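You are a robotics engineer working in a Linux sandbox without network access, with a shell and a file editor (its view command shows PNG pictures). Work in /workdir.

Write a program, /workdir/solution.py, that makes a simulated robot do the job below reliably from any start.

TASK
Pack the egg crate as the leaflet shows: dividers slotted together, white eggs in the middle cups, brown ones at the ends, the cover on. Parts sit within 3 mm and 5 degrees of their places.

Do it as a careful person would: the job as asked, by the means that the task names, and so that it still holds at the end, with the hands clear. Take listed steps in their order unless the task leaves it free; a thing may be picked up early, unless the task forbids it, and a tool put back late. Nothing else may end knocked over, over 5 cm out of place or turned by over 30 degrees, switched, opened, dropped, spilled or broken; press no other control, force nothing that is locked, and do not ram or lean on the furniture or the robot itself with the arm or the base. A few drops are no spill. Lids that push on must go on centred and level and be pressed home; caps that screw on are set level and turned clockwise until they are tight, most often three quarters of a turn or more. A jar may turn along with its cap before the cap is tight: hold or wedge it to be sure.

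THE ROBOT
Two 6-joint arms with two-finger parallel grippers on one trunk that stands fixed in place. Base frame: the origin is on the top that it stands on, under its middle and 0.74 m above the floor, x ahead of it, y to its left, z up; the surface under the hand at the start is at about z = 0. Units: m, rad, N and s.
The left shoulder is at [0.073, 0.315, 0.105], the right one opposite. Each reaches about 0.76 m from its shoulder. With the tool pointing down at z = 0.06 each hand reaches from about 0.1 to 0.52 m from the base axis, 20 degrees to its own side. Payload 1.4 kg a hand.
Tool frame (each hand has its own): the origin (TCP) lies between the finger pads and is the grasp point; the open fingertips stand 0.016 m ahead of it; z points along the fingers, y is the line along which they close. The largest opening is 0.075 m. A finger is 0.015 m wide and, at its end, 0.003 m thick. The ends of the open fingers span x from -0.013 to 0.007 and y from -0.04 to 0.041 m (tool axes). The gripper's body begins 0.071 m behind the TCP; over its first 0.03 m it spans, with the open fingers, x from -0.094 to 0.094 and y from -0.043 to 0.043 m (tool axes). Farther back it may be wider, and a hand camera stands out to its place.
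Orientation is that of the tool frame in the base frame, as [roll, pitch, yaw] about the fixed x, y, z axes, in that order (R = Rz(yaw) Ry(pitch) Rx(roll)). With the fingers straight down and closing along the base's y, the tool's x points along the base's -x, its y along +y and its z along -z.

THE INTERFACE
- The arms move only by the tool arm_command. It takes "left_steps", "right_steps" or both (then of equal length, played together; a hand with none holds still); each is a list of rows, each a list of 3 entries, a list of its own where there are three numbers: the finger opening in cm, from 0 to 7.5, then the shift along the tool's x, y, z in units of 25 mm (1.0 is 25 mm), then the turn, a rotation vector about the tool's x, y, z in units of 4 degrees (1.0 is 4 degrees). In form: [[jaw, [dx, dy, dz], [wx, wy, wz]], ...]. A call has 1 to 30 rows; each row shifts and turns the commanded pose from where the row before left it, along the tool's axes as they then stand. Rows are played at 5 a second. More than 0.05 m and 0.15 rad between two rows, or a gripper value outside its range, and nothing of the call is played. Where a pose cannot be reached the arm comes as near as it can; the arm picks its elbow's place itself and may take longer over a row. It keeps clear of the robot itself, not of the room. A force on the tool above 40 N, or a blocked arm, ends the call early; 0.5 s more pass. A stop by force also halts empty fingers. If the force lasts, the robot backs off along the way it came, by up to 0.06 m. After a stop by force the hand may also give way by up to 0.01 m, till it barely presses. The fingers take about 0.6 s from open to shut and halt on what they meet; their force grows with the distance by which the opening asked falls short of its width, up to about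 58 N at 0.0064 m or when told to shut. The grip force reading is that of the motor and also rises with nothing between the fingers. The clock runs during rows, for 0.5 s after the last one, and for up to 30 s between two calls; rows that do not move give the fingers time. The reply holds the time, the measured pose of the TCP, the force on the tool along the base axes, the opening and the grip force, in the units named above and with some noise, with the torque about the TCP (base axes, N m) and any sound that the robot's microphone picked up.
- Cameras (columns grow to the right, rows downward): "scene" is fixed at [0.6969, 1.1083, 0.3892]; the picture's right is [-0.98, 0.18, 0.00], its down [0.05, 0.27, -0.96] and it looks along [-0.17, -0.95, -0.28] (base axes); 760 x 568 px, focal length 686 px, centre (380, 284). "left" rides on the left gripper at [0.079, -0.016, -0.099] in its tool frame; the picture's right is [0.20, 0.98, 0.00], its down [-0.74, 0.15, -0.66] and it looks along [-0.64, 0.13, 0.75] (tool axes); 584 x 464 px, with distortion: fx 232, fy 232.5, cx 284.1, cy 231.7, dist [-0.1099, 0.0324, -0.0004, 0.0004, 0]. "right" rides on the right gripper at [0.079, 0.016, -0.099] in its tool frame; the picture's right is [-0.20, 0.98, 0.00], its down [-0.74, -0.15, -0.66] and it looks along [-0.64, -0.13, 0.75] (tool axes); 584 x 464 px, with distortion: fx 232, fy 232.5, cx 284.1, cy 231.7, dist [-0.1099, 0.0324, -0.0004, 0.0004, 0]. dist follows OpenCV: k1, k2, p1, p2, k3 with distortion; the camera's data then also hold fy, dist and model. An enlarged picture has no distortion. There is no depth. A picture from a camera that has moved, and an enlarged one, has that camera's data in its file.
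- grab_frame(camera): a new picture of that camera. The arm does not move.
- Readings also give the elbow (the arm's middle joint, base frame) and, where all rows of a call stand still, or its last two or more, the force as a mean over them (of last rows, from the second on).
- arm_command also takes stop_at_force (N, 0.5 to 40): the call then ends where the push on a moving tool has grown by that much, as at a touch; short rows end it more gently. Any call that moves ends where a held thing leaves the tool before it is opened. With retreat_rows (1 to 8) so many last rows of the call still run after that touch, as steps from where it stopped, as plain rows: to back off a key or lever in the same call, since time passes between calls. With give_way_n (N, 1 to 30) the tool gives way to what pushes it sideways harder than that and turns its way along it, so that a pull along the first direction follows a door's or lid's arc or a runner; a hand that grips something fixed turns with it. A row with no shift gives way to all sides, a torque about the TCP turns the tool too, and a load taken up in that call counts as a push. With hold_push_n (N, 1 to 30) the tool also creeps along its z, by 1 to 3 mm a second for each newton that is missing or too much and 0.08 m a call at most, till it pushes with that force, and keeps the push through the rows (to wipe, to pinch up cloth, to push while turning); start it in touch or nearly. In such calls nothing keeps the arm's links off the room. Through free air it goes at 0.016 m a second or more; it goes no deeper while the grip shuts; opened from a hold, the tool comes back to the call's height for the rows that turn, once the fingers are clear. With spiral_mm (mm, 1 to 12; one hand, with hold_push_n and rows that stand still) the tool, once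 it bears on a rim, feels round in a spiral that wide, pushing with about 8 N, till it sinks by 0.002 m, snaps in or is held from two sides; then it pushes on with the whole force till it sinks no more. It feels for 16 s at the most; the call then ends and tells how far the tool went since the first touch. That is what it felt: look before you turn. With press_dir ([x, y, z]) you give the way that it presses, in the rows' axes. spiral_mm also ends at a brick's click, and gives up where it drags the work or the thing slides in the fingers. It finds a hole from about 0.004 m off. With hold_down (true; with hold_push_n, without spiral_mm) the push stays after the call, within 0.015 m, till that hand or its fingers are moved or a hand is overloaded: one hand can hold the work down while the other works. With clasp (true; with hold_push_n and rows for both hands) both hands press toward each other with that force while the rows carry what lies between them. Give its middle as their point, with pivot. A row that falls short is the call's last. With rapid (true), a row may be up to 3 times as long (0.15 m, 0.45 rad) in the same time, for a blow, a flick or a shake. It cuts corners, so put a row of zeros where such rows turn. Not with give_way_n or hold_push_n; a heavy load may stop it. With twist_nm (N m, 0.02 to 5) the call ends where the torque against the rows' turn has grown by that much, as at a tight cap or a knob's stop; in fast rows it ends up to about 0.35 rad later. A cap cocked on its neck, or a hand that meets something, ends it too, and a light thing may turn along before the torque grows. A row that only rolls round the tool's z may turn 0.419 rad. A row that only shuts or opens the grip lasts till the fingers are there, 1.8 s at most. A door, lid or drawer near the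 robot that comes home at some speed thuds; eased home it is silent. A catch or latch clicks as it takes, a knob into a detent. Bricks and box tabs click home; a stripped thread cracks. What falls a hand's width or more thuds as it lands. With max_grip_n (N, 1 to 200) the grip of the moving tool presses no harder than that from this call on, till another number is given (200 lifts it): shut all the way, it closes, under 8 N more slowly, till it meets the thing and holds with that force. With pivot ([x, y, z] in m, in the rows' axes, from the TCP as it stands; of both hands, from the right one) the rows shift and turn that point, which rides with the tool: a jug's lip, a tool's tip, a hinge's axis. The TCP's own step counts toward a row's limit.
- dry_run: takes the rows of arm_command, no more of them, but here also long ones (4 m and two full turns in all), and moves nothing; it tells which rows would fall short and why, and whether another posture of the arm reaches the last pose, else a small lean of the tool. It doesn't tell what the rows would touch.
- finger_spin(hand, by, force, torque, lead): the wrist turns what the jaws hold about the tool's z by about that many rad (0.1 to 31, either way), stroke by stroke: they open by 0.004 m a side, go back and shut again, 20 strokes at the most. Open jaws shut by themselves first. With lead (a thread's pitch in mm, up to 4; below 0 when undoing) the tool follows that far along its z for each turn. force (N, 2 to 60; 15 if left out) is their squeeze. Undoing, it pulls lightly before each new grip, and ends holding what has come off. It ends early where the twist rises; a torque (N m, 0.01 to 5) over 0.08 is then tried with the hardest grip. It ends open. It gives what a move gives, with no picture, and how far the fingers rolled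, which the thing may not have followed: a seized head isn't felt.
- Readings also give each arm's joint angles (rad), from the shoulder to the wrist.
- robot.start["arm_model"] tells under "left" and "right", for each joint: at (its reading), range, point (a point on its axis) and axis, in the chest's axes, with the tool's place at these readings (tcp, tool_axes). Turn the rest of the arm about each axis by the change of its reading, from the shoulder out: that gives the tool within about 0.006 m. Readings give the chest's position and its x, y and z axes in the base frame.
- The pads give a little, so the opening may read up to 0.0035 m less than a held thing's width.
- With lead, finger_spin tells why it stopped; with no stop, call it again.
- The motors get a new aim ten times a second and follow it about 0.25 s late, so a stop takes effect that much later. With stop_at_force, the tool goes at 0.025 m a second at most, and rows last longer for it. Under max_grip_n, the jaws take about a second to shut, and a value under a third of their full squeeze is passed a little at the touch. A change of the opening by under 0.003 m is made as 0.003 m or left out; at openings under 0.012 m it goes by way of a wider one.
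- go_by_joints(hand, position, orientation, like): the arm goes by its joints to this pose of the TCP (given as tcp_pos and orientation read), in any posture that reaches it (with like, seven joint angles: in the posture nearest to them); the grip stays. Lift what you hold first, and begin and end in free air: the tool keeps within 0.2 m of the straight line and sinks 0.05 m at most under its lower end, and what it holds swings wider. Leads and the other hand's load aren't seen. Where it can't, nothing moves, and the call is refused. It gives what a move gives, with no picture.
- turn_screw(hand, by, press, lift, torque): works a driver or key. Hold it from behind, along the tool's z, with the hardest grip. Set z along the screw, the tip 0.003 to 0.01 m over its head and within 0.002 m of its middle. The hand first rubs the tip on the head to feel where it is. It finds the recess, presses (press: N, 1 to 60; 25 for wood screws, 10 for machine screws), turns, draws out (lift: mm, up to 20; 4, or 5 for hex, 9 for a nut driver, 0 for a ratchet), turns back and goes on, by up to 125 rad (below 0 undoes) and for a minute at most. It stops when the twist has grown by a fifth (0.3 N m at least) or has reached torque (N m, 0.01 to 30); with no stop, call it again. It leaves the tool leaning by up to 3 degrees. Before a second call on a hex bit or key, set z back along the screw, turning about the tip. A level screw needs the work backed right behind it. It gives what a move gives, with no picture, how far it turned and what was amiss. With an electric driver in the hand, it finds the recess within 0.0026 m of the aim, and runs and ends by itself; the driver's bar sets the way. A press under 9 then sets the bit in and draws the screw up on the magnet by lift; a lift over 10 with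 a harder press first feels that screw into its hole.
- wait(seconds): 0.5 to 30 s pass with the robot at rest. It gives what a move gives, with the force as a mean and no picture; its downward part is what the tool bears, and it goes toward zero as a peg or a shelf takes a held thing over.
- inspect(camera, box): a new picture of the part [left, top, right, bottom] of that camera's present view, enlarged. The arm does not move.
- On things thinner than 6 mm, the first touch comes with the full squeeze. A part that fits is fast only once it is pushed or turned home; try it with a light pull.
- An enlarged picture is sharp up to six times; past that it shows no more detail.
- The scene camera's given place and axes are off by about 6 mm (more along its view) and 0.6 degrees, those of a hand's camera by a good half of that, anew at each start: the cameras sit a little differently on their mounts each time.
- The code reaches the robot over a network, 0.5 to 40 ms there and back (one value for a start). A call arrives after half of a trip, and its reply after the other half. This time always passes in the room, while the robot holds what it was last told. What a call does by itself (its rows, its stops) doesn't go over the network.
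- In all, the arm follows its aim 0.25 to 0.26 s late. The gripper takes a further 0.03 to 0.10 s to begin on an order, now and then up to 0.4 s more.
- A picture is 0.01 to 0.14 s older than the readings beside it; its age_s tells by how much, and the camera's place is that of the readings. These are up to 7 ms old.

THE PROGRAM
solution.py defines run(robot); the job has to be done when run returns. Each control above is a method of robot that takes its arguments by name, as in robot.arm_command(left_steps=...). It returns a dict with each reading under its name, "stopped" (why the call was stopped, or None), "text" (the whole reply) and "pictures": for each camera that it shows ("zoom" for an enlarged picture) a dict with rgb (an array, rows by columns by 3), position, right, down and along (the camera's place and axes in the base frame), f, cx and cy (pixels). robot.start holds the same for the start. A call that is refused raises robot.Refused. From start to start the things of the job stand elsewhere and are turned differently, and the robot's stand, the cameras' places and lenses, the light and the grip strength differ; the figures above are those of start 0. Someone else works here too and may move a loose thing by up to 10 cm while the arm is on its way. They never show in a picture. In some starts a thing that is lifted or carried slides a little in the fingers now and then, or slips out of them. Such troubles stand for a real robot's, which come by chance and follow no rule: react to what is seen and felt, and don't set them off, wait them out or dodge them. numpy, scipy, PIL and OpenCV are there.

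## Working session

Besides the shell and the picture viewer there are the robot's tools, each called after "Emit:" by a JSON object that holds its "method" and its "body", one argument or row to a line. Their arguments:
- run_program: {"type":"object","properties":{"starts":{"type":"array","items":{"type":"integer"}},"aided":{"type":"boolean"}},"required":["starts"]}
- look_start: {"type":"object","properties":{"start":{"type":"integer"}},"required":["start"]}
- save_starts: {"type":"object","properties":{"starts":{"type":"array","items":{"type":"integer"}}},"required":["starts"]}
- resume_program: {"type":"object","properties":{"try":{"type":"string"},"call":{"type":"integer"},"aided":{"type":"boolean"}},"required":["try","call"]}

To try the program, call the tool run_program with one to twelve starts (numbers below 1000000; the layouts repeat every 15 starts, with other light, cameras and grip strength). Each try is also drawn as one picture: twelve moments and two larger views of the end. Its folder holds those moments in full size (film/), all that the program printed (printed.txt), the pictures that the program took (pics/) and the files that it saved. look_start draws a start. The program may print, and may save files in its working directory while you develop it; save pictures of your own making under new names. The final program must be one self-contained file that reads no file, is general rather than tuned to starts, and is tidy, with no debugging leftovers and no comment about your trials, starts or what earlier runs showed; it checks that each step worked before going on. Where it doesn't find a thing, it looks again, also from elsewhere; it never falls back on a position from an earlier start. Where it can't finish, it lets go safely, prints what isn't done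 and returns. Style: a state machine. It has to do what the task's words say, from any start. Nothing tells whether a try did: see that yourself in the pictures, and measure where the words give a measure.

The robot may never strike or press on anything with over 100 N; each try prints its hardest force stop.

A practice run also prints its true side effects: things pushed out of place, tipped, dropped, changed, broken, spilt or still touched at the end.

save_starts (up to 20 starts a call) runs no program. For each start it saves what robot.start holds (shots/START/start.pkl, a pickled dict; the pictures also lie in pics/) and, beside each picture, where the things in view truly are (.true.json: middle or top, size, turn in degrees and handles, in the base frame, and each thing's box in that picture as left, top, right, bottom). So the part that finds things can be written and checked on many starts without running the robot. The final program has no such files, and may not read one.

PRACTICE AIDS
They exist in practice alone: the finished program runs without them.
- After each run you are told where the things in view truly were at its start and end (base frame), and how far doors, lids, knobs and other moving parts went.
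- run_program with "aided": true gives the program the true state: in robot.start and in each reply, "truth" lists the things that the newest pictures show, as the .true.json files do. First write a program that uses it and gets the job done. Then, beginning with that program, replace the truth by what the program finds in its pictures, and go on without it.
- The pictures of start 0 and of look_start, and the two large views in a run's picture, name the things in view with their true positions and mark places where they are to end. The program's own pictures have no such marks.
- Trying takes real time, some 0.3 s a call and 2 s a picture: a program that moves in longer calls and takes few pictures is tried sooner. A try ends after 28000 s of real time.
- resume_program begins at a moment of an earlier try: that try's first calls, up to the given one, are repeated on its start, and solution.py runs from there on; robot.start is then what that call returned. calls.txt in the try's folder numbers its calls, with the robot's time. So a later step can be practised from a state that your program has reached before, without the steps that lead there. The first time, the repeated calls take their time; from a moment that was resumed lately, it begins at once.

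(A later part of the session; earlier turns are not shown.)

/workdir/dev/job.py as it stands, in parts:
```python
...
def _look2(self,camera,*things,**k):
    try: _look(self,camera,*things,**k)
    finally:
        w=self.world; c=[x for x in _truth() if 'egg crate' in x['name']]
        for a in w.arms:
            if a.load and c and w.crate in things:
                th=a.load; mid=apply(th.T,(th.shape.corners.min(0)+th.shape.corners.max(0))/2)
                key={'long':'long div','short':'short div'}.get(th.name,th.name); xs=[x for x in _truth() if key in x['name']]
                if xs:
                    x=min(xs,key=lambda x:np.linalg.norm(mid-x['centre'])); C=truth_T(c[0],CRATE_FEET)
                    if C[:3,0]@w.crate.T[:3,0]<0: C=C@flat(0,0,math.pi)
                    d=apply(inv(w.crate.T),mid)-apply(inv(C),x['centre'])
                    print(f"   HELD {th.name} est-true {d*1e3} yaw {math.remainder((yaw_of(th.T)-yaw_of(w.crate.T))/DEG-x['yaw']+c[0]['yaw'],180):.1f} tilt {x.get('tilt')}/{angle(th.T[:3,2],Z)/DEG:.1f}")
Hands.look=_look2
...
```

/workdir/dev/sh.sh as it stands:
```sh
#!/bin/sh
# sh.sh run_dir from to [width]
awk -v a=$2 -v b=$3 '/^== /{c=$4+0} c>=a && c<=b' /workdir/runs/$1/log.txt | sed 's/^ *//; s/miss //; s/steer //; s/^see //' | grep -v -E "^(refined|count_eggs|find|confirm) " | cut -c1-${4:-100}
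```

Emit:
{"method": "run_program", "body": {
  "starts": [5,8,9,10],
  "aided": true
}}

```text
start 5: the program ran to its end; ended at 702 s after 424 calls; force stops 0; side effects: none; picture: runs/032_start5/film.png
truly, at the start (base frame, m): egg crate middle [0.408, 0.227, 0.014], turned -135.0 degrees; long divider middle [0.583, 0.435, 0.019], turned -135.0 degrees; short divider middle [0.52, 0.499, 0.019], turned -135.0 degrees; short divider middle [0.552, 0.467, 0.019], turned -135.0 degrees; brown hen egg middle [0.211, 0.015, 0.038], turned -135.0 degrees; white hen egg middle [0.267, 0.07, 0.038], turned -135.0 degrees; brown hen egg middle [0.116, -0.074, 0.028], turned -152.0 degrees; brown hen egg middle [0.194, 0.213, 0.028], turned 50.0 degrees; white hen egg middle [0.101, 0.015, 0.038], turned -135.0 degrees; brown hen egg middle [0.156, 0.07, 0.038], turned -135.0 degrees; crate cover middle [0.735, 0.178, 0.047], turned 30.0 degrees; leaflet middle [0.471, -0.129, 0.133], turned -132.0 degrees
truly, at the end (base frame, m): egg crate middle [0.408, 0.227, 0.014], turned -135.0 degrees; long divider middle [0.408, 0.227, 0.024], turned -136.0 degrees; short divider middle [0.429, 0.248, 0.024], turned 135.0 degrees; short divider middle [0.387, 0.205, 0.024], turned 134.0 degrees; brown hen egg middle [0.472, 0.247, 0.041], turned -75.0 degrees; white hen egg middle [0.429, 0.206, 0.041], turned -90.0 degrees; brown hen egg middle [0.344, 0.206, 0.041], turned -60.0 degrees; brown hen egg middle [0.43, 0.29, 0.041], turned -33.0 degrees; white hen egg middle [0.387, 0.248, 0.041], turned 14.0 degrees; brown hen egg middle [0.387, 0.163, 0.041], turned -60.0 degrees; crate cover middle [0.733, 0.182, 0.047], turned 30.0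 degrees
setbacks 5 reseats 0 open ['cover'] calls 424 cpu 95

start 8: the program ran to its end; ended at 670 s after 421 calls; force stops 0; side effects: none; picture: runs/032_start8/film.png
truly, at the start (base frame, m): egg crate middle [0.277, 0.104, 0.014], turned 13.0 degrees; long divider middle [0.305, 0.32, 0.019], turned -90.0 degrees; short divider middle [0.215, 0.32, 0.019], turned -90.0 degrees; short divider middle [0.26, 0.32, 0.019], turned -90.0 degrees; brown hen egg middle [0.499, -0.245, 0.022], turned 99.0 degrees; white hen egg middle [0.339, -0.162, 0.038], turned -90.0 degrees; brown hen egg middle [0.251, -0.388, 0.021], turned -92.0 degrees; brown hen egg middle [0.261, -0.162, 0.038], turned -90.0 degrees; white hen egg middle [0.261, -0.318, 0.038], turned -90.0 degrees; brown hen egg middle [0.261, -0.24, 0.038], turned -90.0 degrees; crate cover middle [0.465, 0.387, 0.047], turned 133.0 degrees; leaflet middle [0.618, -0.171, 0.133], turned -93.0 degrees
truly, at the end (base frame, m): egg crate middle [0.277, 0.104, 0.014], turned 13.0 degrees; long divider middle [0.277, 0.104, 0.024], turned -167.0 degrees; short divider middle [0.307, 0.11, 0.024], turned 103.0 degrees; short divider middle [0.248, 0.097, 0.024], turned 103.0 degrees; brown hen egg middle [0.212, 0.119, 0.041], turned 72.0 degrees; white hen egg middle [0.284, 0.074, 0.041], turned -65.0 degrees; brown hen egg middle [0.329, 0.147, 0.041], turned 143.0 degrees; brown hen egg middle [0.226, 0.061, 0.041], turned -15.0 degrees; white hen egg middle [0.27, 0.133, 0.041], turned -17.0 degrees; brown hen egg middle [0.343, 0.089, 0.041], turned -46.0 degrees; crate cover middle [0.277, 0.103, 0.058], turned -167.0 degrees
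setbacks 0 reseats 4 open [] calls 421 cpu 102

start 9: the program ran to its end; ended at 668 s after 424 calls; force stops 0; side effects: none; picture: runs/032_start9/film.png
truly, at the start (base frame, m): egg crate middle [0.428, 0.185, 0.014], turned -59.0 degrees; long divider middle [0.583, 0.364, 0.019], turned -135.0 degrees; short divider middle [0.52, 0.428, 0.019], turned -135.0 degrees; short divider middle [0.552, 0.396, 0.019], turned -135.0 degrees; brown hen egg middle [0.211, -0.056, 0.038], turned -135.0 degrees; white hen egg middle [0.267, -0.001, 0.038], turned -135.0 degrees; brown hen egg middle [0.156, -0.111, 0.038], turned -135.0 degrees; brown hen egg middle [0.332, 0.161, 0.023], turned -90.0 degrees; white hen egg middle [0.101, -0.056, 0.038], turned -135.0 degrees; brown hen egg middle [0.156, -0.001, 0.038], turned -135.0 degrees; crate cover middle [0.734, 0.197, 0.047], turned 47.0 degrees; leaflet middle [0.527, -0.087, 0.133], turned -136.0 degrees
truly, at the end (base frame, m): egg crate middle [0.427, 0.185, 0.014], turned -59.0 degrees; long divider middle [0.427, 0.185, 0.024], turned 121.0 degrees; short divider middle [0.442, 0.159, 0.024], turned -149.0 degrees; short divider middle [0.412, 0.211, 0.024], turned -149.0 degrees; brown hen egg middle [0.422, 0.252, 0.041], turned -89.0 degrees; white hen egg middle [0.453, 0.201, 0.041], turned -165.0 degrees; brown hen egg middle [0.433, 0.118, 0.041], turned -73.0 degrees; brown hen egg middle [0.484, 0.15, 0.041], turned 111.0 degrees; white hen egg middle [0.402, 0.17, 0.041], turned -56.0 degrees; brown hen egg middle [0.371, 0.221, 0.041], turned -73.0 degrees; crate cover middle [0.427, 0.184, 0.058], turned -59.0 degrees
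setbacks 1 reseats 1 open [] calls 424 cpu 122

start 10: the program ran to its end; ended at 777 s after 456 calls; force stops 0; side effects: none; picture: runs/032_start10/film.png
truly, at the start (base frame, m): egg crate middle [0.49, 0.213, 0.014], turned 150.0 degrees; long divider middle [0.619, 0.4, 0.019], turned -135.0 degrees; short divider middle [0.555, 0.463, 0.019], turned -135.0 degrees; short divider middle [0.587, 0.431, 0.019], turned -135.0 degrees; brown hen egg middle [0.247, -0.021, 0.038], turned -135.0 degrees; white hen egg middle [0.302, 0.035, 0.038], turned -135.0 degrees; brown hen egg middle [0.195, -0.168, 0.021], turned -12.0 degrees; brown hen egg middle [0.247, 0.09, 0.038], turned -135.0 degrees; white hen egg middle [0.136, -0.021, 0.038], turned -135.0 degrees; brown hen egg middle [0.192, 0.035, 0.038], turned -135.0 degrees; crate cover middle [0.819, 0.236, 0.047], turned -84.0 degrees; leaflet middle [0.495, -0.159, 0.133], turned -143.0 degrees
truly, at the end (base frame, m): egg crate middle [0.491, 0.212, 0.014], turned 150.0 degrees; long divider middle [0.491, 0.212, 0.024], turned 150.0 degrees; short divider middle [0.517, 0.197, 0.024], turned -120.0 degrees; short divider middle [0.465, 0.227, 0.024], turned -120.0 degrees; brown hen egg middle [0.527, 0.156, 0.041], turned -75.0 degrees; white hen egg middle [0.476, 0.186, 0.041], turned -75.0 degrees; brown hen egg middle [0.558, 0.208, 0.041], turned -172.0 degrees; brown hen egg middle [0.424, 0.217, 0.041], turned -75.0 degrees; white hen egg middle [0.506, 0.238, 0.041], turned -45.0 degrees; brown hen egg middle [0.454, 0.268, 0.041], turned -60.0 degrees; crate cover middle [0.49, 0.212, 0.058], turned 149.0 degrees
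setbacks 2 reseats 0 open [] calls 456 cpu 126
```

```bash
cd /workdir; python3 dev/sum.py 32; for s in 5 8 9 10; do echo "s$s"; grep -E "scene (long|short)" -A3 runs/032_start$s/log.txt | grep -E "scene (long|short)|left (long|short):|HELD" | sed 's/^ *//; s/see //; s/est-true//' | cut -c1-75 | paste -sd' ' | sed 's/ v[0-9]* scene/\nscene/g' ; done
```

```text
#### 032_start5
[[] leaf 11/-0.8 cove 9/-0.2 crat 9/-0.8 long 8/-0.3 b10 w10 w10 b10 b10(tilt 78/0 h-74) b9(tilt 2/0 h-137)] L:long/25 <10 pecks> L:short/20 <9 pecks> L:short/15 <10 pecks> L:brown/10(SHELL 102,-76,29->brown 335,207) L:brown/0(SHELL 182,211,29->brown 421,290) L:white/20 L:white/10 L:brown/10 L:brown/10 INSP l0/0.0 s0/0.1 s0/0.1 b2/1.7 w0/0.7 w1/1.6 b2/0.4 b1/1.6 b1/1.1 L:cover/70(HANDLE_FROM_AFAR 726,176,-0->spot 310,480) 
  *333 Setback: the cover one doesn't go in.* <8 pecks> 
  *349 Setback: the cover one doesn't go in.* <8 pecks> 
  *366 Setback: the cover one doesn't go in.* <8 pecks> 
  *382 Setback: the cover one doesn't go in.* <8 pecks> 
  *398 Setback: the cover one doesn't go in.* <8 pecks> 
  *415 Not done: cover not in place.*
#### 032_start8
[[] leaf 1/0.1 cove 2/0.0 crat 3/-0.0 long 2/-0.1 e76 b2 w2 b2 w2 b7(tilt 85/84 h-43) b6(tilt 92/101 h-173)] L:long/0 <9 pecks> L:short/10 <8 pecks> L:short/0 <9 pecks> R:brown/9(SHELL 265,-375,21->egg 346,-318) R:brown/20(SHELL 507,-243,22->brown 218,119) 
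  *153 The brown one doesn't sit well.* L:brown/24(SHELL 214,122,41->brown 218,119) R:white/10 R:white/20 R:brown/10 J:brown R:brown/20 R:brown/16 
  *297 The brown one doesn't sit well.* 
  *297 The brown one doesn't sit well.* INSP l0/0.2 s0/0.1 s0/0.3 b4/4.0 w1/0.4 b2/1.9 w1/1.2 b11/8.1 b1/2.3 R:brown/16(SHELL 233,62,41->brown 233,61) J:brown L:brown/2(SHELL_TIGHTLY 335,147,41->brown 336,148) 
  *357 The brown one doesn't sit well.* INSP l0/0.1 s0/0.0 s0/0.0 b6/5.0 w1/0.7 b2/2.1 w1/0.9 b2/2.0 b2/2.1 R:brown/5(SHELL 234,62,41->brown 233,61) INSP l0/0.1 s0/0.0 s0/0.1 b1/1.0 w1/0.8 b2/2.1 w1/0.9 b2/2.2 b2/2.2 L:cover/20(HANDLE 471,389,-0->cover 285,104) J:cover <5 pecks> 
  *420 The crate is packed.*
#### 032_start9
[[] leaf 16/-1.5 cove 21/-2.0 crat 16/-0.8 long 22/-0.8 b10 w9 w11 b10 b9 b15(tilt 109/113 h-156)] L:long/30 <11 pecks> L:short/25 <8 pecks> L:short/20 <8 pecks> L:brown/17(SHELL 345,154,23->egg 222,49) L:white/10 L:white/10 L:brown/10 L:brown/10 L:brown/10 L:brown/17 
  *326 The brown one doesn't sit well.* INSP l0/0.2 s0/0.1 s0/0.1 b1/2.0 w1/1.9 w3/2.7 b1/0.7 b1/1.3 b3/3.5 L:brown/23(SHELL_TIGHTLY 496,140,41->brown 497,139) INSP l0/0.2 s0/0.1 s0/0.2 b1/2.1 w2/2.0 w3/2.9 b1/0.5 b1/1.5 b1/1.8 L:cover/50(END 745,182,0->spot 310,480) J:cover L:cover/20(HANDLE 310,480,0->cover 439,177) 
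  *388 Setback: the left arm stopped: stopped in row 8 (left hand): the held thing left the tool; the commanded pose * SEARCH@398 [[]] L:cover/25(HANDLE 299,478,-0->cover 440,175) 
  *423 The crate is packed.*
#### 032_start10
[[] leaf 6/0.3 cove 8/0.5 crat 5/0.3 long 6/0.4 b3 b3 w4 b5 w5 b6(tilt 86/84 h-87)] L:long/35 <15 pecks> L:short/25 <10 pecks> L:short/25 <6 pecks> R:brown/36(SHELL 199,-165,21->brown 425,221) 
  *167 Setback: the right arm finds no free way.* R:brown/26(SHELL 199,-165,21->egg 196,-74) L:white/10 L:white/10 L:brown/10 L:brown/10 L:brown/20 R:brown/16(SHELL 191,-71,38->egg 140,-19) L:brown/16 INSP l0/0.6 s0/0.1 s0/0.2 b2/2.6 b1/1.4 w2/2.3 b1/1.5 w0/0.1 b2/3.0 DRAG@367 L:cover/50(END 757,247,-0->spot 310,390) 
  *387 Setback: the left arm stopped: stopped in row 7 (left hand): the held thing left the tool; the commanded pose * SEARCH@399 [[]] L:cover/50(END 748,246,0->spot 310,360) L:cover/20(HANDLE 310,360,0->cover 492,218) 
  *455 The crate is packed.*
s5
v41 scene long: s0.57 n160 (0.3 0.0 -0.7 | -0.66 -0.35 -0.14)
scene long wide: s0.57 n158 (0.3 -0.4 -0.8 | -0.81 -0.48 -0.16) HELD long  [0.54 0.13 0.64] yaw 0.1 tilt 1/1.3 v42 left long: s0.59 n95 (0.1 0.3 0.3 | 0.25 0.19 0.07)
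scene short: s0.71 n156 (-1.0 1.0 -1.7 | 1.20 1.47 0.24) HELD short  [0.64 0.36 0.04] yaw 1.3 tilt 2/2.2 v53 left short: s0.56 n48 (0.1 -0.2 -0.0 | -0.01 0.06 -0.02)
scene short: s0.74 n159 (-1.0 0.3 -0.1 | -0.18 0.71 -0.08) HELD short  [-0.08  0.49  0.34] yaw 0.9 tilt 0/0.4 v61 left short: s0.30 n25 (0.1 -0.1 0.1 | -0.12 0.19 0.03)
s8
v15 scene long: s0.42 n28 (0.2 -0.2 0.9 | -0.29 -0.13 0.04)
scene long wide: s0.39 n28 (2.0 0.2 1.2 | -0.68 0.06 0.00) HELD long  [ 0.13  0.63 -0.45] yaw -0.6 tilt 0/0.4 v16 left long: s0.55 n91 (0.1 -0.1 0.0 | -0.16 -0.14 -0.03)
scene short: s0.27 n27 (0.2 0.1 -0.2 | -0.01 -0.09 0.04)
scene short wide: s0.28 n28 (-0.2 1.2 0.2 | 1.62 0.38 0.02) HELD short  [-0.02  0.22  0.14] yaw -0.5 tilt 0/0.3 v25 left short: s0.52 n69 (0.0 -0.3 -0.6 | -0.20 -0.03 -0.11)
scene short: s0.72 n46 (-0.2 -0.0 0.9 | 0.77 0.17 0.31) HELD short  [-0.43  0.62  0.34] yaw -0.5 tilt 1/1.0 v33 left short: s0.54 n91 (0.2 -0.1 0.4 | -0.27 -0.39 0.12)
s9
v40 scene long: s0.70 n171 (0.7 -0.6 -2.0 | 0.86 0.30 -0.07) HELD long  [-0.36 -0.46  0.12] yaw -0.2 tilt 1/0.7 v41 left long: s0.32 n52 (-0.1 -0.1 0.2 | -0.16 0.26 -0.07)
scene short: s0.78 n127 (0.3 -0.2 0.2 | 0.06 -0.22 -0.05) HELD short  [-0.09  0.25  0.24] yaw -0.3 tilt 0/0.4 v54 left short: s0.52 n74 (0.0 -0.0 0.0 | -0.23 -0.01 -0.03)
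scene short: s0.80 n86 (0.6 0.7 -0.6 | -0.44 -0.01 -0.13) HELD short  [-0.69 -0.23 -0.39] yaw 0.1 tilt 0/0.2 v64 left short: s0.54 n79 (-0.1 -0.1 0.0 | -0.18 -0.07 -0.08)
s10
v39 scene long: s0.67 n245 (-0.0 0.5 0.2 | -0.43 0.46 0.17) HELD long  [0.37 0.54 0.1 ] yaw 0.2 tilt 0/0.1 v40 left long: s0.53 n83 (-0.1 -0.3 -0.6 | -0.14 0.03 -0.31)
scene short: s0.68 n97 (0.1 -1.0 0.3 | -0.63 -0.22 -0.51) HELD short  [ 0.12 -0.14 -0.31] yaw 0.1 tilt 0/0.7 v55 left short: s0.46 n46 (-0.2 -0.2 0.0 | -0.16 0.35 0.02)
scene short: s0.73 n90 (-0.8 -0.3 -0.1 | -0.87 0.05 -0.27) HELD short  [0.82 0.8  0.05] yaw -0.0 tilt 0/0.5 v63 left short: s0.65 n93 (0.1 -0.3 -0.1 | -0.27 -0.19 -0.08)
```

```bash
cd /workdir; sh dev/sh.sh 032_start5 318 349 110 | head -48; ls runs/032_start5/film
```

```text
== take call 321 cpu 87
v110 left left: s0.67 n114 (0.0 -0.0 0.0 | -0.05 0.02 -0.04)
v110 left cover: s0.51 n163 (3.2 2.5 -2.2 | 0.74 0.18 0.16)
v110 left cover wide: s0.42 n141 (7.0 8.4 -3.1 | 0.23 0.77 2.90)
v111 left cover: s0.24 n11 (-0.8 -0.4 -0.1 | 0.21 0.06 -0.03)
v111 left cover wide: s0.33 n15 (-1.7 1.4 -0.1 | -0.10 -0.08 2.28)
grip (0, 200) -> 15.5 54.0
v112 left cover: s0.48 n13 (-0.9 -0.4 0.4 | -0.18 0.44 -0.22)
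v112 left cover wide: s0.48 n13 (-0.2 0.4 2.8 | 0.73 -0.64 -0.33)
cover TRUE d[-10.27  -0.71   0.32] tilt 1 (est 0.4)
== put call 333 cpu 89
v113 left cover: s0.04 n1 (-0.0 0.1 -0.0 | 0.06 0.03 0.01)
v113 left cover wide: s0.25 n7 (0.7 2.9 2.7 | 2.91 -0.71 -0.12)
v114 left cover: s0.04 n1 (0.1 0.0 -0.1 | 0.02 -0.06 -0.04)
v114 left cover wide: s0.33 n10 (0.1 -0.1 -3.2 | 0.98 -0.39 -0.05)
z 8.3 (0.0 -0.5 -5.0 | -0.05 -0.16 0.09) drop 6.5 Fz -1.2
z 6.5 (-2.1 -3.0 -3.9 | -0.83 0.89 -0.28) drop 6.5 Fz 3.2
z 6.2 (-2.1 -2.9 -3.7 | -0.85 0.76 -0.40) drop 6.5 Fz 2.3
z 6.0 (-1.4 -1.8 -3.6 | -0.53 0.61 -0.42) drop 6.5 Fz 1.5
z 6.1 (-1.0 -0.9 -3.7 | -0.24 0.45 -0.40) drop 6.5 Fz 0.7
z 5.9 (-0.6 -0.4 -3.6 | -0.08 0.30 -0.32) drop 6.5 Fz 2.7
z 5.6 (-0.1 0.2 -3.4 | 0.07 0.24 -0.11) drop 6.5 Fz 1.1
z 5.6 (0.1 -0.2 -3.4 | 0.06 0.22 -0.21) drop 6.5 Fz 0.9
Setback: the cover one doesn't go in.
== recover call 349 cpu 90
== choose call 349 cpu 90
== put call 349 cpu 90
v115 left cover: s0.39 n12 (0.1 2.1 -2.7 | 2.11 -0.38 0.31)
v115 left cover wide: s0.40 n14 (-0.1 1.7 -3.1 | 2.00 -0.18 -0.07)
v116 left cover: s0.31 n10 (-0.3 1.7 -4.0 | 1.44 0.05 0.11)
v116 left cover wide: s0.31 n10 (-0.2 1.7 -4.0 | 1.45 0.06 0.05)
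z 8.3 (0.6 -0.7 -5.0 | -0.09 -0.09 -0.17) drop 6.5 Fz -0.8
z 6.1 (-1.8 -3.1 -3.7 | -0.85 0.75 -0.46) drop 6.5 Fz 4.2
z 6.0 (-1.7 -3.1 -3.6 | -0.82 0.74 -0.50) drop 6.5 Fz 2.9
z 5.8 (-1.5 -2.0 -3.5 | -0.53 0.63 -0.49) drop 6.5 Fz 1.3
z 5.8 (-0.7 -0.6 -3.5 | -0.18 0.37 -0.39) drop 6.5 Fz 1.3
z 5.9 (0.0 -0.6 -3.5 | -0.07 0.30 -0.28) drop 6.5 Fz 0.0
z 5.5 (-0.3 -0.2 -3.3 | -0.07 0.24 -0.07) drop 6.5 Fz 1.5
z 5.5 (-0.3 -0.2 -3.3 | -0.07 0.24 -0.07) drop 6.5 Fz 1.1
Setback: the cover one doesn't go in.
00_0s.png
01_19s.png
02_55s.png
03_103s.png
04_137s.png
05_173s.png
06_224s.png
07_287s.png
08_363s.png
09_481s.png
10_581s.png
11_702s.png
```

```bash
cd /workdir; sh dev/sh.sh 032_start9 366 425 110 | grep -v -E "^z |rack|board|leaflet|left left" | head -50; echo; sh dev/sh.sh 032_start10 387 460 110 | grep -v -E "^z |rack|board|leaflet|left left|crate" | head -40
```

```text
== put call 376 cpu 112
v127 left cover: s0.29 n52 (-1.0 0.4 0.2 | 0.28 0.37 0.26)
v127 left cover wide: s0.74 n128 (-5.4 2.5 -5.8 | 2.53 4.77 0.07)
JUMP cover
v128 left cover: s0.66 n115 (-0.0 0.1 -0.1 | 0.01 -0.08 0.05)
grip (0.026000000000000002,) -> 25.7 0.1
v129 left cover: s0.63 n221 (5.5 -1.2 1.8 | -0.43 -0.35 -0.66)
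cover TRUE d[18.49 -8.88 -0.85] tilt 0 (est 0.0)
== choose call 388 cpu 113
PLAN left cover at [310.48 480.1    0.05] BY_HANDLE cost 0.93 tilt 20 -> cover [439.02 176.86  10.63]
== take call 388 cpu 113
v130 left cover: s0.59 n289 (-2.7 3.6 0.3 | 0.31 0.59 0.12)
v130 left cover wide: s0.60 n297 (-2.3 4.3 0.3 | 0.06 0.72 0.14)
v131 left cover: s0.58 n283 (-0.4 0.1 0.3 | 0.45 0.40 -0.11)
grip (0, 200) -> 15.6 50.3
Setback: the left arm stopped: stopped in row 8 (left hand): the held thing left the tool; the commanded pose 
== recover call 398 cpu 115
== choose call 398 cpu 115
== search call 398 cpu 115
v132 left crate: s0.00 n0 (0.0 0.0 -0.0 | 0.01 -0.00 -0.00)
missing [] leaf 16/-1.5 cove 517/12.0 crat 16/-0.4 long 237/75.1 shor 233/-14.4 shor 265/-14.5 b73 w219 w277 b
== choose call 400 cpu 116
PLAN left cover at [299.46 477.5   -0.06] BY_HANDLE cost 1.14 tilt 25 -> cover [440.44 175.38  10.66]
== take call 400 cpu 116
v134 left cover: s0.64 n331 (0.0 0.5 -0.4 | -0.07 0.27 0.01)
v134 left cover wide: s0.64 n327 (0.2 0.9 -0.5 | -0.05 0.32 -0.00)
v135 left cover: s0.56 n284 (-0.4 -0.2 -0.4 | 0.13 0.10 -0.18)
grip (0, 200) -> 15.6 51.2
v136 left cover: s0.65 n307 (0.3 0.2 0.7 | 0.17 -0.32 0.20)
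cover TRUE d[16.62 -8.57  0.42] tilt 2 (est 1.1)
== put call 408 cpu 117
v137 left crate: s0.79 n151 (-1.4 -3.0 0.3 | -0.53 0.21 -0.27)
HELD cover est-true [-1.15  0.57 -0.07] yaw -0.3 tilt 2/1.5
v138 scene crate: s0.64 n178 (0.7 -0.1 -0.3 | 0.06 -0.09 0.02)
v138 scene cover: s0.63 n204 (0.3 0.4 -0.1 | -0.04 0.42 -0.20)
HELD cover est-true [-0.42 -0.36 -0.26] yaw -0.1 tilt 1/0.9
v139 left cover: s0.61 n286 (-0.2 -0.0 -0.1 | -0.06 0.17 -0.18)
v139 left cover wide: s0.62 n289 (-0.3 -0.0 -0.1 | -0.07 0.19 -0.22)
v140 left crate: s0.61 n122 (-0.9 0.5 -0.1 | 0.26 0.33 -0.12)
v140 left cover: s0.62 n277 (-0.1 -0.1 -0.0 | 0.03 -0.22 -0.16)
v140 left cover wide: s0.65 n292 (-0.2 -0.2 0.1 | 0.05 -0.52 -0.38)
HELD cover est-true [-0.61 -0.19 -0.56] yaw -0.2 tilt 0/0.3
grip (0.04,) -> 39.6 0.0
v141 left crate: s0.19 n21 (0.7 0.8 -0.7 | 0.15 -0.08 0.08)
v141 left crate wide: s0.22 n25 (0.8 0.9 -0.7 | 0.16 -0.04 0.17)
v141 left cover: s0.59 n241 (-0.1 0.4 -0.4 | -0.14 0.27 -0.09)
cover TRUE d[13.62 -8.65 -1.35] tilt 0 (est 0.1)
== choose call 423 cpu 122
== retire call 423 cpu 122
The crate is packed.

== take call 387 cpu 111
v123 left cover: s0.67 n193 (3.1 -2.3 -1.3 | 0.04 0.29 -0.44)
v124 left cover: s0.52 n107 (-1.7 -0.2 -0.1 | -0.08 0.32 0.12)
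grip (0, 200) -> 5.4 58.6
Setback: the left arm stopped: stopped in row 7 (left hand): the held thing left the tool; the commanded pose 
== recover call 398 cpu 111
== choose call 399 cpu 111
== search call 399 cpu 111
missing [] leaf 5/0.2 cove 72/1.0 crat 5/0.2 long 222/-74.8 shor 233/15.1 shor 239/15.3 b222 b277 w235 b291 w2
== choose call 401 cpu 113
PLAN left cover at [748.15 245.98   0.01] BY_END cost 5.83 tilt 50 -> spot [310. 360.   0.]
== take call 406 cpu 116
v129 left cover: s0.62 n190 (1.4 -3.2 -1.5 | -0.05 0.30 -0.32)
v129 left cover wide: s0.63 n194 (1.6 -3.2 -1.5 | -0.04 0.28 -0.38)
v130 left cover: s0.86 n87 (-1.6 -0.3 -0.0 | 0.04 0.31 0.13)
grip (0, 200) -> 5.4 58.2
v131 left cover: s0.87 n87 (-2.1 0.3 -3.9 | 0.33 0.71 0.04)
cover TRUE d[1.86 7.3  1.23] tilt 2 (est 2.6)
== put call 416 cpu 117
v132 left cover: s0.88 n88 (-0.9 0.6 -0.2 | 0.12 0.22 -0.35)
v133 left cover: s0.90 n90 (-0.5 0.4 -0.3 | 0.20 0.05 -0.11)
grip (0.026000000000000002,) -> 25.4 0.0
v134 left cover: s0.63 n187 (-0.3 -1.0 4.0 | -0.32 -0.20 0.05)
cover TRUE d[-0.04  1.86 -0.79] tilt 0 (est 0.0)
== choose call 429 cpu 119
PLAN left cover at [309.97 359.86   0.11] BY_HANDLE cost 0.84 tilt 20 -> cover [492.04 218.    10.67]
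== take call 429 cpu 119
v135 left cover: s0.66 n351 (-0.2 2.6 -1.3 | 0.55 0.63 0.51)
v136 left cover: s0.66 n343 (-0.5 0.6 -0.2 | 0.12 -0.04 0.07)
grip (0, 200) -> 15.7 58.2
v137 left cover: s0.76 n383 (0.9 -0.0 0.7 | 0.11 -0.32 -0.15)
cover TRUE d[-0.42  2.62  0.18] tilt 0 (est 0.1)
== put call 440 cpu 121
HELD cover est-true [ 0.91 -1.29 -0.36] yaw -0.1 tilt 2/1.8
v139 scene cover: s0.52 n322 (0.1 1.4 0.2 | -0.16 0.34 0.05)
v139 scene cover wide: s0.52 n322 (0.2 1.8 0.4 | -0.15 0.34 0.04)
HELD cover est-true [ 0.2  -0.34 -0.03] yaw -0.1 tilt 1/0.4
v140 left cover: s0.66 n331 (0.2 0.3 -0.2 | 0.22 -0.10 0.12)
v141 left cover: s0.66 n314 (0.1 0.1 0.2 | 0.07 -0.12 0.07)
HELD cover est-true [ 0.5   0.71 -0.73] yaw 0.8 tilt 1/0.4
```

```bash
cd /workdir; sh dev/sh.sh 032_start8 222 356 100 | grep -v -E "right right|left left|board|short|long|white|choose|crate" | head -90
```

```text
PLAN right brown at [ 270.   -161.72   38.11] BY_SHELL cost 0.97 tilt 10 -> brown [232.88  61.18  40
== take call 233 cpu 51
v71 right brown: s0.72 n46 (0.1 0.3 -0.2 | -0.61 -0.19 -0.05)
v72 right brown: s0.80 n43 (0.1 -0.2 -0.8 | 0.45 -0.29 0.00)
grip (0, 14) -> 41.5 11.7
v73 right brown: s0.51 n29 (-4.9 0.1 -3.5 | 2.85 7.76 1.46)
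v73 right brown wide: s0.85 n50 (-1.9 0.7 -12.1 | 14.07 -1.70 -8.45)
JUMP brown
brown TRUE d[ 6.08 -0.51  2.8 ] tilt 14 (est 11.4)
== put call 242 cpu 52
v74 right brown: s0.88 n52 (0.3 2.2 -2.4 | 1.99 -0.37 -3.62)
HELD brown est-true [-0.59 -2.13  2.84] yaw -2.4 tilt 6/1.5
v75 right brown: s0.85 n50 (-0.1 0.1 -0.0 | -9.39 -0.71 3.67)
HELD brown est-true [-1.28 -2.17  3.3 ] yaw -0.2 tilt 7/4.3
z 47.3 (0.6 1.0 -3.8 | 2.57 0.50 -1.40) drop 6.5 Fz -1.4
z 43.5 (-0.2 0.3 -1.5 | 1.34 0.39 -0.77) drop 6.5 Fz 1.9
grip (0.052000000000000005,) -> 51.3 0.1
v76 right brown: s0.92 n59 (0.4 0.3 0.7 | -4.68 2.67 0.23)
brown TRUE d[ 7.26  0.62 -0.03] tilt 4 (est 3.2)
PLAN right brown at [ 270.6  -239.69   38.08] BY_SHELL cost 1.53 tilt 20 -> brown [349.58  89.52  41
== take call 255 cpu 54
v77 right brown: s0.77 n47 (-0.1 0.5 -0.4 | -0.51 -0.34 -0.10)
v78 right brown: s0.90 n45 (-0.2 -0.2 -1.0 | 0.80 -0.73 0.05)
grip (0, 14) -> 41.5 11.8
v79 right brown: s0.90 n53 (1.9 0.1 0.1 | 0.40 -1.32 -0.48)
brown TRUE d[ 8.91 -0.64  0.16] tilt 1 (est 0.8)
== put call 263 cpu 55
v80 right brown: s0.84 n49 (0.7 1.0 -1.3 | 1.69 -2.03 0.06)
HELD brown est-true [-0.32 -0.41  0.44] yaw -0.4 tilt 2/0.5
v81 right brown: s0.97 n56 (0.3 0.5 -0.6 | 1.33 -0.07 -0.16)
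HELD brown est-true [-0.47 -0.96 -0.22] yaw 0.5 tilt 2/0.2
z 48.8 (0.9 0.8 -4.7 | 0.03 -0.12 -0.16) drop 6.5 Fz -0.2
z 42.5 (-0.2 -0.3 -0.9 | -0.24 0.01 -0.03) drop 6.5 Fz 0.2
z 41.1 (-0.3 -0.2 -0.0 | -0.30 0.12 -0.01) drop 6.5 Fz 3.3
grip (0.052000000000000005,) -> 51.7 0.1
v82 right brown: s0.84 n46 (-0.1 0.1 0.4 | -1.13 -0.08 -0.01)
brown TRUE d[6.51 0.64 0.05] tilt 2 (est 1.0)
PLAN right brown at [ 354.5  -317.58   37.97] BY_SHELL cost 2.30 tilt 16 -> brown [335.35 147.79  41
== take call 275 cpu 61
v83 right brown: s0.89 n57 (-1.4 0.2 -0.5 | -0.42 -8.08 0.68)
v84 right brown: s0.88 n56 (-1.7 0.3 -0.3 | 0.21 -10.21 1.02)
grip (0, 14) -> 41.8 11.0
v85 right brown: s0.73 n44 (-0.6 -0.4 -3.6 | -0.42 -3.26 -0.76)
brown TRUE d[ 9.51  1.32 -0.91] tilt 26 (est 38.0)
== put call 285 cpu 62
v86 right brown: s0.80 n47 (1.8 2.2 -0.6 | 5.85 -2.23 -0.73)
HELD brown est-true [1.   0.73 2.04] yaw 4.5 tilt 12/1.1
v87 right brown: s0.70 n30 (0.9 1.0 -0.9 | 0.79 -0.54 -0.34)
HELD brown est-true [0.38 0.66 1.45] yaw 4.8 tilt 10/0.2
z 47.5 (0.9 1.2 -3.9 | -0.09 0.02 -0.01) drop 6.5 Fz -0.2
z 42.5 (0.2 -0.6 -0.9 | -0.25 0.14 0.02) drop 6.5 Fz 1.9
grip (0.052000000000000005,) -> 51.7 0.1
v88 right brown: s0.78 n39 (-0.5 -0.5 -0.3 | 3.38 -2.50 0.12)
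brown TRUE d[6.98 1.55 0.01] tilt 11 (est 2.2)
== inspect call 297 cpu 65
v89 left brown: s0.92 n44 (0.3 0.1 -0.1 | -0.53 0.37 0.15)
v89 left brown: s0.87 n39 (0.1 0.1 0.1 | -0.59 1.16 -0.04)
v89 left brown: s0.90 n45 (-0.6 -0.9 0.1 | 5.38 -4.02 0.11)
v89 left brown: s1.00 n56 (0.1 0.1 0.0 | 0.06 1.40 -0.16)
v90 left brown: s0.97 n56 (-0.1 -0.3 -0.0 | -0.22 1.11 -0.08)
v90 left brown: s1.00 n44 (-0.1 0.1 -0.2 | -0.73 -0.59 0.02)
v90 left brown: s0.95 n42 (-0.1 -0.1 -0.3 | 0.65 -0.48 0.01)
v90 left brown: s0.89 n50 (-0.1 -0.1 -0.0 | -0.02 0.51 -0.01)
The brown one doesn't sit well.
The brown one doesn't sit well.
INSP brown None TRUE d[ 7.37  0.57 -0.1 ] tilt 4 (est 4.0)
INSP brown (0.1 0.3 0.0 | -0.17 2.37 120.22) TRUE d[ 6.69  0.6  -0.01] tilt 2 (est 1.9)
INSP brown None TRUE d[6.8  0.73 0.01] tilt 11 (est 8.1)
INSP brown (0.3 0.0 -0.0 | 2.65 1.36 134.98) TRUE d[ 7.2   0.59 -0.1 ] tilt 1 (est 2.3)
PLAN right brown at [233.37  61.57  40.9 ] BY_SHELL cost 2.04 tilt 16 -> brown [232.98  61.16  40.91
== take call 303 cpu 70
v91 right brown: s0.81 n46 (-0.3 -0.3 0.5 | 0.28 -0.19 -0.05)
v92 right brown: s0.80 n40 (-0.1 -0.3 0.1 | 0.16 -0.33 0.22)
grip (0, 14) -> 41.5 11.6
v93 right brown: s0.54 n30 (0.6 2.0 0.1 | 2.04 -0.70 0.53)
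v93 right brown wide: s0.70 n39 (3.3 5.7 -1.8 | 7.21 -5.76 3.63)
brown TRUE d[ 3.65 -3.41 -4.31] tilt 5 (est 4.5)
== put call 316 cpu 73
v94 right brown: s0.46 n26 (-0.3 0.6 1.1 | -0.28 0.39 0.53)
v94 right brown wide: s0.92 n54 (3.9 4.9 3.2 | 2.72 -0.81 -4.76)
JUMP brown
HELD brown est-true [-1.34 -0.32 -0.59] yaw -2.4 tilt 2/3.7
v95 right brown: s0.91 n53 (-0.0 -0.1 -0.2 | 0.07 -1.68 1.41)
HELD brown est-true [-0.67  0.48 -0.17] yaw -1.8 tilt 6/0.9
z 48.8 (0.6 0.6 -4.7 | 0.25 0.46 -0.56) drop 6.5 Fz -0.1
z 42.7 (-0.0 -0.0 -1.0 | 0.12 0.22 -0.20) drop 6.5 Fz 0.0
z 40.6 (-0.1 -0.5 0.2 | 0.02 0.27 -0.14) drop 6.5 Fz 3.3
grip (0.052000000000000005,) -> 51.3 0.1
v96 right brown: s0.82 n47 (0.1 0.2 0.8 | -2.92 2.26 -0.07)
brown TRUE d[ 7.26  0.5  -0.03] tilt 5 (est 2.6)
```

```bash
cd /workdir; ls; ls src dev bak; wc -l src/*; ls runs | tail -20
```

```text
__pycache__
bak
dev
pics
runs
shots
solution.py
src
start0
v
bak:
sol_022.py
src_020
src_021
src_022
src_030

dev:
build.sh
cal3.py
cal4.py
cal5.py
cal6.py
cal7.py
cal_crate.py
cal_rest.py
cal_rest2.py
col.py
ed.py
err2.py
err3.py
err4.py
err5.py
errmodel.py
exp1.py
exp10.py
exp11.py
exp12.py
exp2.py
exp3.py
exp4.py
exp5.py
exp6.py
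exp7.py
exp8.py
exp9.py
fake.py
hooks.py
job.py
kin0.py
lib.py
mont.py
plot.py
sh.sh
sum.py
sum.sh
t1.py
t10.py
t11.py
t12.py
t13.py
t2.py
t3.py
t4.py
t5.py
t6.py
t7.py
t8.py
t9.py
util.py
vm.py

src:
01_geom.py
02_shape.py
03_view.py
04_parts.py
05_robot.py
06_map.py
07_arm.py
08_world.py
09_find.py
10_survey.py
11_plan.py
12_scout.py
13_hands.py
14_job.py
    89 src/01_geom.py
   199 src/02_shape.py
   239 src/03_view.py
    86 src/04_parts.py
   127 src/05_robot.py
   139 src/06_map.py
   250 src/07_arm.py
   126 src/08_world.py
    91 src/09_find.py
   199 src/10_survey.py
   221 src/11_plan.py
    97 src/12_scout.py
   220 src/13_hands.py
   172 src/14_job.py
  2255 total
024_start9
025_start9
026_start9
027_start3
027_start6
027_start9
028_start3
028_start6
029_start3
030_start6
031_start1
031_start2
031_start3
031_start4
031_start5
031_start7
032_start10
032_start5
032_start8
032_start9
```

```bash
cd /workdir; cat src/13_hands.py
```

```text
# ---------------------------------------------------------------- taking and putting

# How a thing may lie in the fingers when they have shut, and how it may slide later; about the TCP.
GRIPPED = {"flat": spread(mm(1, 0.3, 1), np.array([0.6, 0.7, 0.3]) * DEG), "round": spread(mm(1, 0.5, 1), 2 * DEG)}
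SLID = {"flat": spread(mm(4, 0.3, 4), np.array([1, 5, 1]) * DEG), "round": spread(mm(4, 0.5, 4), 8 * DEG)}
KNOCKED = spread(mm(3, 3, 4), 6 * DEG)
JOSTLED = resting(1 * MM, 0.3 * DEG)
# The height over its seat at which a thing may first touch, and how widely it feels round when blocked.
ENTRY = {"long": 19 * MM, "short": 26 * MM, "cover": 20 * MM}
DITHER = {"long": (0.7 * MM, 0.3 * MM, 0.22 * DEG), "short": (0.7 * MM, 0.3 * MM, 0.33 * DEG),
          "cover": (3.5 * MM, 3.5 * MM, 1.2 * DEG)}
PUSH, MOST_BLOCKS = 3 * MM, 12
# The rows of a peck, sideways and upward. The swing to one side takes up the joints' play alike each time.
PECK = [mm(0, side, up) for side, up in ((0, 17), (2.5, 17), (2.5, 17), (0, 17), (0, 13), (0, 9), (0, 5), (0, 2), (0, 0), (0, 0))]


def build(thing):
    return "round" if thing.name in EGGS else "flat"


def slide(load):
    """How a thing may have slid in the fingers, along the base axes."""
    return turned(about(SLID[build(load)], load.offset[:3, 3]), load.holder.T)


def misfit(thing, place):
    """The distance and the angle by which a thing is off a place."""
    off = inv(place.T) @ thing.T
    spin = 0 if thing.name in EGGS else abs(math.remainder(yaw_of(off), math.pi))
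    return np.linalg.norm(off[:3, 3]), max(angle(off[:3, 2], Z), spin)


def sits(thing, place):
    distance, tilt = misfit(thing, place)
    return distance < 2.6 * MM and tilt < 3.5 * DEG


class Hands:
    """Takes things up and puts them down, looking as it goes."""

    def __init__(self, world, survey, scout):
        self.world, self.survey, self.scout = world, survey, scout

    def look(self, camera, *things, enlarge=False, dim=True):
        """Measures these things in a new view; it is a setback if one has gone, or doesn't show in good light."""
        world = self.world
        view = world.picture(camera, Body(Group([thing.body() for thing in things]), np.eye(4)) if enlarge else None)
        for thing in things:
            if thing is Table:
                continue
            if thing in world.arms:
                world.observe(view, thing)
                continue
            if thing.holder in world.arms:
                world.observe(view, thing, 0.42, slide(thing))
                continue
            if thing in world.large and thing.holder is Table:
                seen = self.survey.follow(view, thing, dim)
            elif thing.name in DIVIDERS and thing.holder is world.crate:
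                # Deep in its grooves it shows too little to be missed; only a clear fit counts.
                seen = world.observe(view, thing, 0.5, turned(ASKEW, thing.T)) or None
            elif thing.name in DIVIDERS:
                seen = world.observe(view, thing, 0.42, turned(ASKEW, thing.T))
                thing.found = seen is not False or dim
            else:
                seen = world.observe(view, thing, 0.35, KNOCKED)
                thing.found = seen is not False or thing is world.cover
            if not thing.found or seen is False and not dim:
                raise Setback(f"the {thing.name} one isn't where it was")

    def hover(self, arm, goal, *things):
        """Goes to a pose that goes with these things, and sees to it that it still does."""
        planned = goal()
        if not self.scout.reach(arm, planned):
            raise Setback(f"the {arm.name} arm finds no free way")
        self.look(arm.camera, *things, dim=False)
        if distance_between(planned, goal()) > 25 * MM:
            raise Setback("things have moved")
        arm.settle(goal(), 3.5 * MM, 1.2 * DEG, 2)

    def lift(self, arm, height):
        arm.move(arm.hovering(arm.T, height)[0], 12 * MM)

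    def holds(self, arm, handling):
        return max(handling.width - 5 * MM, 0.4 * MM) < arm.width < handling.width + 4 * MM

    def take(self, plan):
        arm, thing, handling = plan.arm, plan.thing, plan.handling

        def above(height):
            return arm.hovering(thing.T @ plan.hold, height)[0]

        arm.jaw = handling.opening
        self.hover(arm, lambda: above(handling.lift), arm, thing.holder, thing)
        arm.move(above(2 * MM))
        self.look(arm.camera, thing.holder, thing)
        arm.settle(above(0), 1.2 * MM, 0.7 * DEG, 4)
        # Shutting centres the thing, and squares it if it is flat.
        off = gap(np.eye(4), inv(arm.T) @ above(0)) * ((1, 0, 1, 0, 1, 0) if build(thing) == "flat" else (1, 0, 1, 1, 1, 1))
        in_hand = nudged(np.eye(4), off) @ inv(plan.hold)
        arm.grip(0, handling.force)
        if not self.holds(arm, handling):
            arm.grip(handling.opening)
            thing.loosen(turned(ASKEW, thing.T) if thing.name in DIVIDERS else KNOCKED)
            raise Setback(f"the grip on the {thing.name} one failed")
        thing.put(arm, in_hand, about(GRIPPED[build(thing)], in_hand[:3, 3]))
        arm.load = thing
        self.lift(arm, handling.lift + 5 * MM)
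        if not self.holds(arm, handling):
            raise Setback(f"the {thing.name} one slipped")
        self.look(arm.camera, thing)

    def put(self, plan, place, spin):
        """Puts the load in a place. Where it doesn't go in, the hand looks anew at how it holds it."""
        world, arm, load, handling, holder = self.world, plan.arm, plan.thing, plan.handling, place.holder
        entry = ENTRY.get(place.kind, 4 * MM)

        def above(height):
            return arm.hovering(place.T @ spin @ inv(load.offset), height, place.T[:3, 3])[0]

        self.hover(arm, lambda: above(handling.lift_for(place)), holder, *[load] * (place.kind not in ENTRY))
        if place.kind in ENTRY:
            # The hand's camera sees only the near part of a large load, and that nearly edge on.
            self.look(world.scene, holder, load, enlarge=True)
            self.look(arm.camera, load)
        arm.move(above(entry + 5 * MM), 12 * MM)
        arm.settle(above(entry + 5 * MM), 1.5 * MM, 0.5 * DEG, 2)
        self.look(arm.camera, holder, *[load] * (load.name not in DIVIDERS))
        if not self.holds(arm, handling):
            raise Setback(f"the {load.name} one slipped")
        if not (self.peck(arm, place, spin) if place.kind in ENTRY else self.set_down(arm, place.T @ spin)):
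            self.lift(arm, handling.lift_for(place))
            load.loosen(slide(load))
            if holder is world.crate:
                holder.loosen(JOSTLED)
            raise Setback(f"the {load.name} one doesn't go in")
        arm.load = None
        world.seat(load, place, place.offset @ spin, placed=True)
        arm.grip(handling.release)
        self.lift(arm, handling.lift)
        self.look(arm.camera, holder, load)

    def put_back(self, plan):
        """Sets the load down where it was taken, or else where it is."""
        arm = plan.arm
        arm.travel(arm.hovering(plan.origin @ inv(plan.thing.offset), plan.handling.lift)[0], self.world.obstacles(arm))
        self.set_down(arm, shifted(plan.thing.T, Z * (plan.origin[2, 3] - plan.thing.at[2])), 40)
        arm.load, plan.thing.found = None, False
        arm.grip(plan.handling.opening)
        self.lift(arm, plan.handling.lift)

    def steer(self, arm, miss, drop):
        """The aim that corrects this much of the load's pose and lies so far under the hand."""
        load = arm.load
        aim = nudged(arm.aim, gap(arm.T, nudged(load.T, miss * (1, 1, 0, 1, 1, 1)) @ inv(load.offset)))
        aim[2, 3] = arm.read[2, 3] - drop
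        return aim

    def set_down(self, arm, seat, steps=8):
        """Lowers the load until it bears lightly on its seat."""
        for _ in range(steps):
            before = arm.load.at[2]
            aim = self.steer(arm, 0.6 * gap(arm.load.T, seat), 6.5 * MM)
            arm.play([between(arm.aim, aim, 0.5), aim, aim])
            if before - arm.load.at[2] < 1.2 * MM and arm.load.at[2] < seat[2, 3] + 4 * MM:
                arm.rise(3 * MM)
                return True
        return False

    def peck(self, arm, place, spin):
        """Lowers the load into a narrow seat in light pushes. Where it is blocked, the hand looks how far off
        it is, lifts it and comes down anew; if that doesn't help it feels round as well."""
        world, load, seat = self.world, arm.load, place.T @ spin
        aside, lag, blocks, stuck = np.eye(4), 1.5 * MM, 0, False
        lowest = load.at[2] - seat[2, 3]
        while blocks <= MOST_BLOCKS:
            miss, rows = 0.5 * gap(load.T, seat @ aside), [Z * 1.2 * MM, 0, 0]
            if stuck:
                place.holder.loosen(JOSTLED / 9)
                world.observe(world.picture(arm.camera), place.holder, 0.3)
                seat, before = place.T @ spin, aside
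                aside = flat(*DRAWS[blocks, :3] * DITHER[load.name] * np.clip((blocks - 2) / 6, 0, 1))
                miss = (0.65 * gap(load.T, seat @ before) + gap(seat @ before, seat @ aside)) * (1, 1, 0, 0, 0, 1)
                rows = PECK @ seat[:3, :3].T
            push = PUSH if 11 * MM < lowest < 23 * MM else 2 * PUSH
            aim = self.steer(arm, miss, load.at[2] - seat[2, 3] - lowest + push + lag)
            arm.play([shifted(aim, row) for row in rows])
            height = load.at[2] - seat[2, 3]
            sunk, lowest = lowest - height, min(lowest, height)
            stuck = sunk < 1.2 * MM
            if height < (4 * MM if stuck else -1 * MM):
                arm.rise(arm.read[2, 3] - arm.aim[2, 3] - lag)
                return True
            if height > 18.5 * MM and lag < 5 * MM:
                lag, stuck = min(lag + 0.7 * max(push - sunk, 0), 5 * MM), False
            blocks += stuck
        return False

    def drag(self, arm, hook, pull):
        """Hooks the shut fingers into the cover's top and draws it nearer."""
        cover = self.world.cover

        def above(height):
            return arm.hovering(cover.T @ hook, height)[0]

        arm.jaw = 0.0
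        self.hover(arm, lambda: above(40 * MM), cover)
        arm.move(above(18 * MM))
        self.look(arm.camera, cover)
        arm.settle(above(18 * MM), 1.5 * MM, 1 * DEG, 3)
        arm.move(above(0), 6 * MM)
        arm.settle(above(0), 2 * MM, 1.5 * DEG, 2)
        start = arm.at
        arm.shift(np.r_[pull, 0, 0, 0], 6 * MM)
        cover.put(Table, shifted(cover.T, 0.85 * (arm.at - start) * (1, 1, 0)), resting(10 * MM, 6 * DEG))
        arm.shift(np.r_[-6 * MM * unit(pull), 0, 0, 0])
        self.lift(arm, 45 * MM)
        self.look(arm.camera, cover)
```

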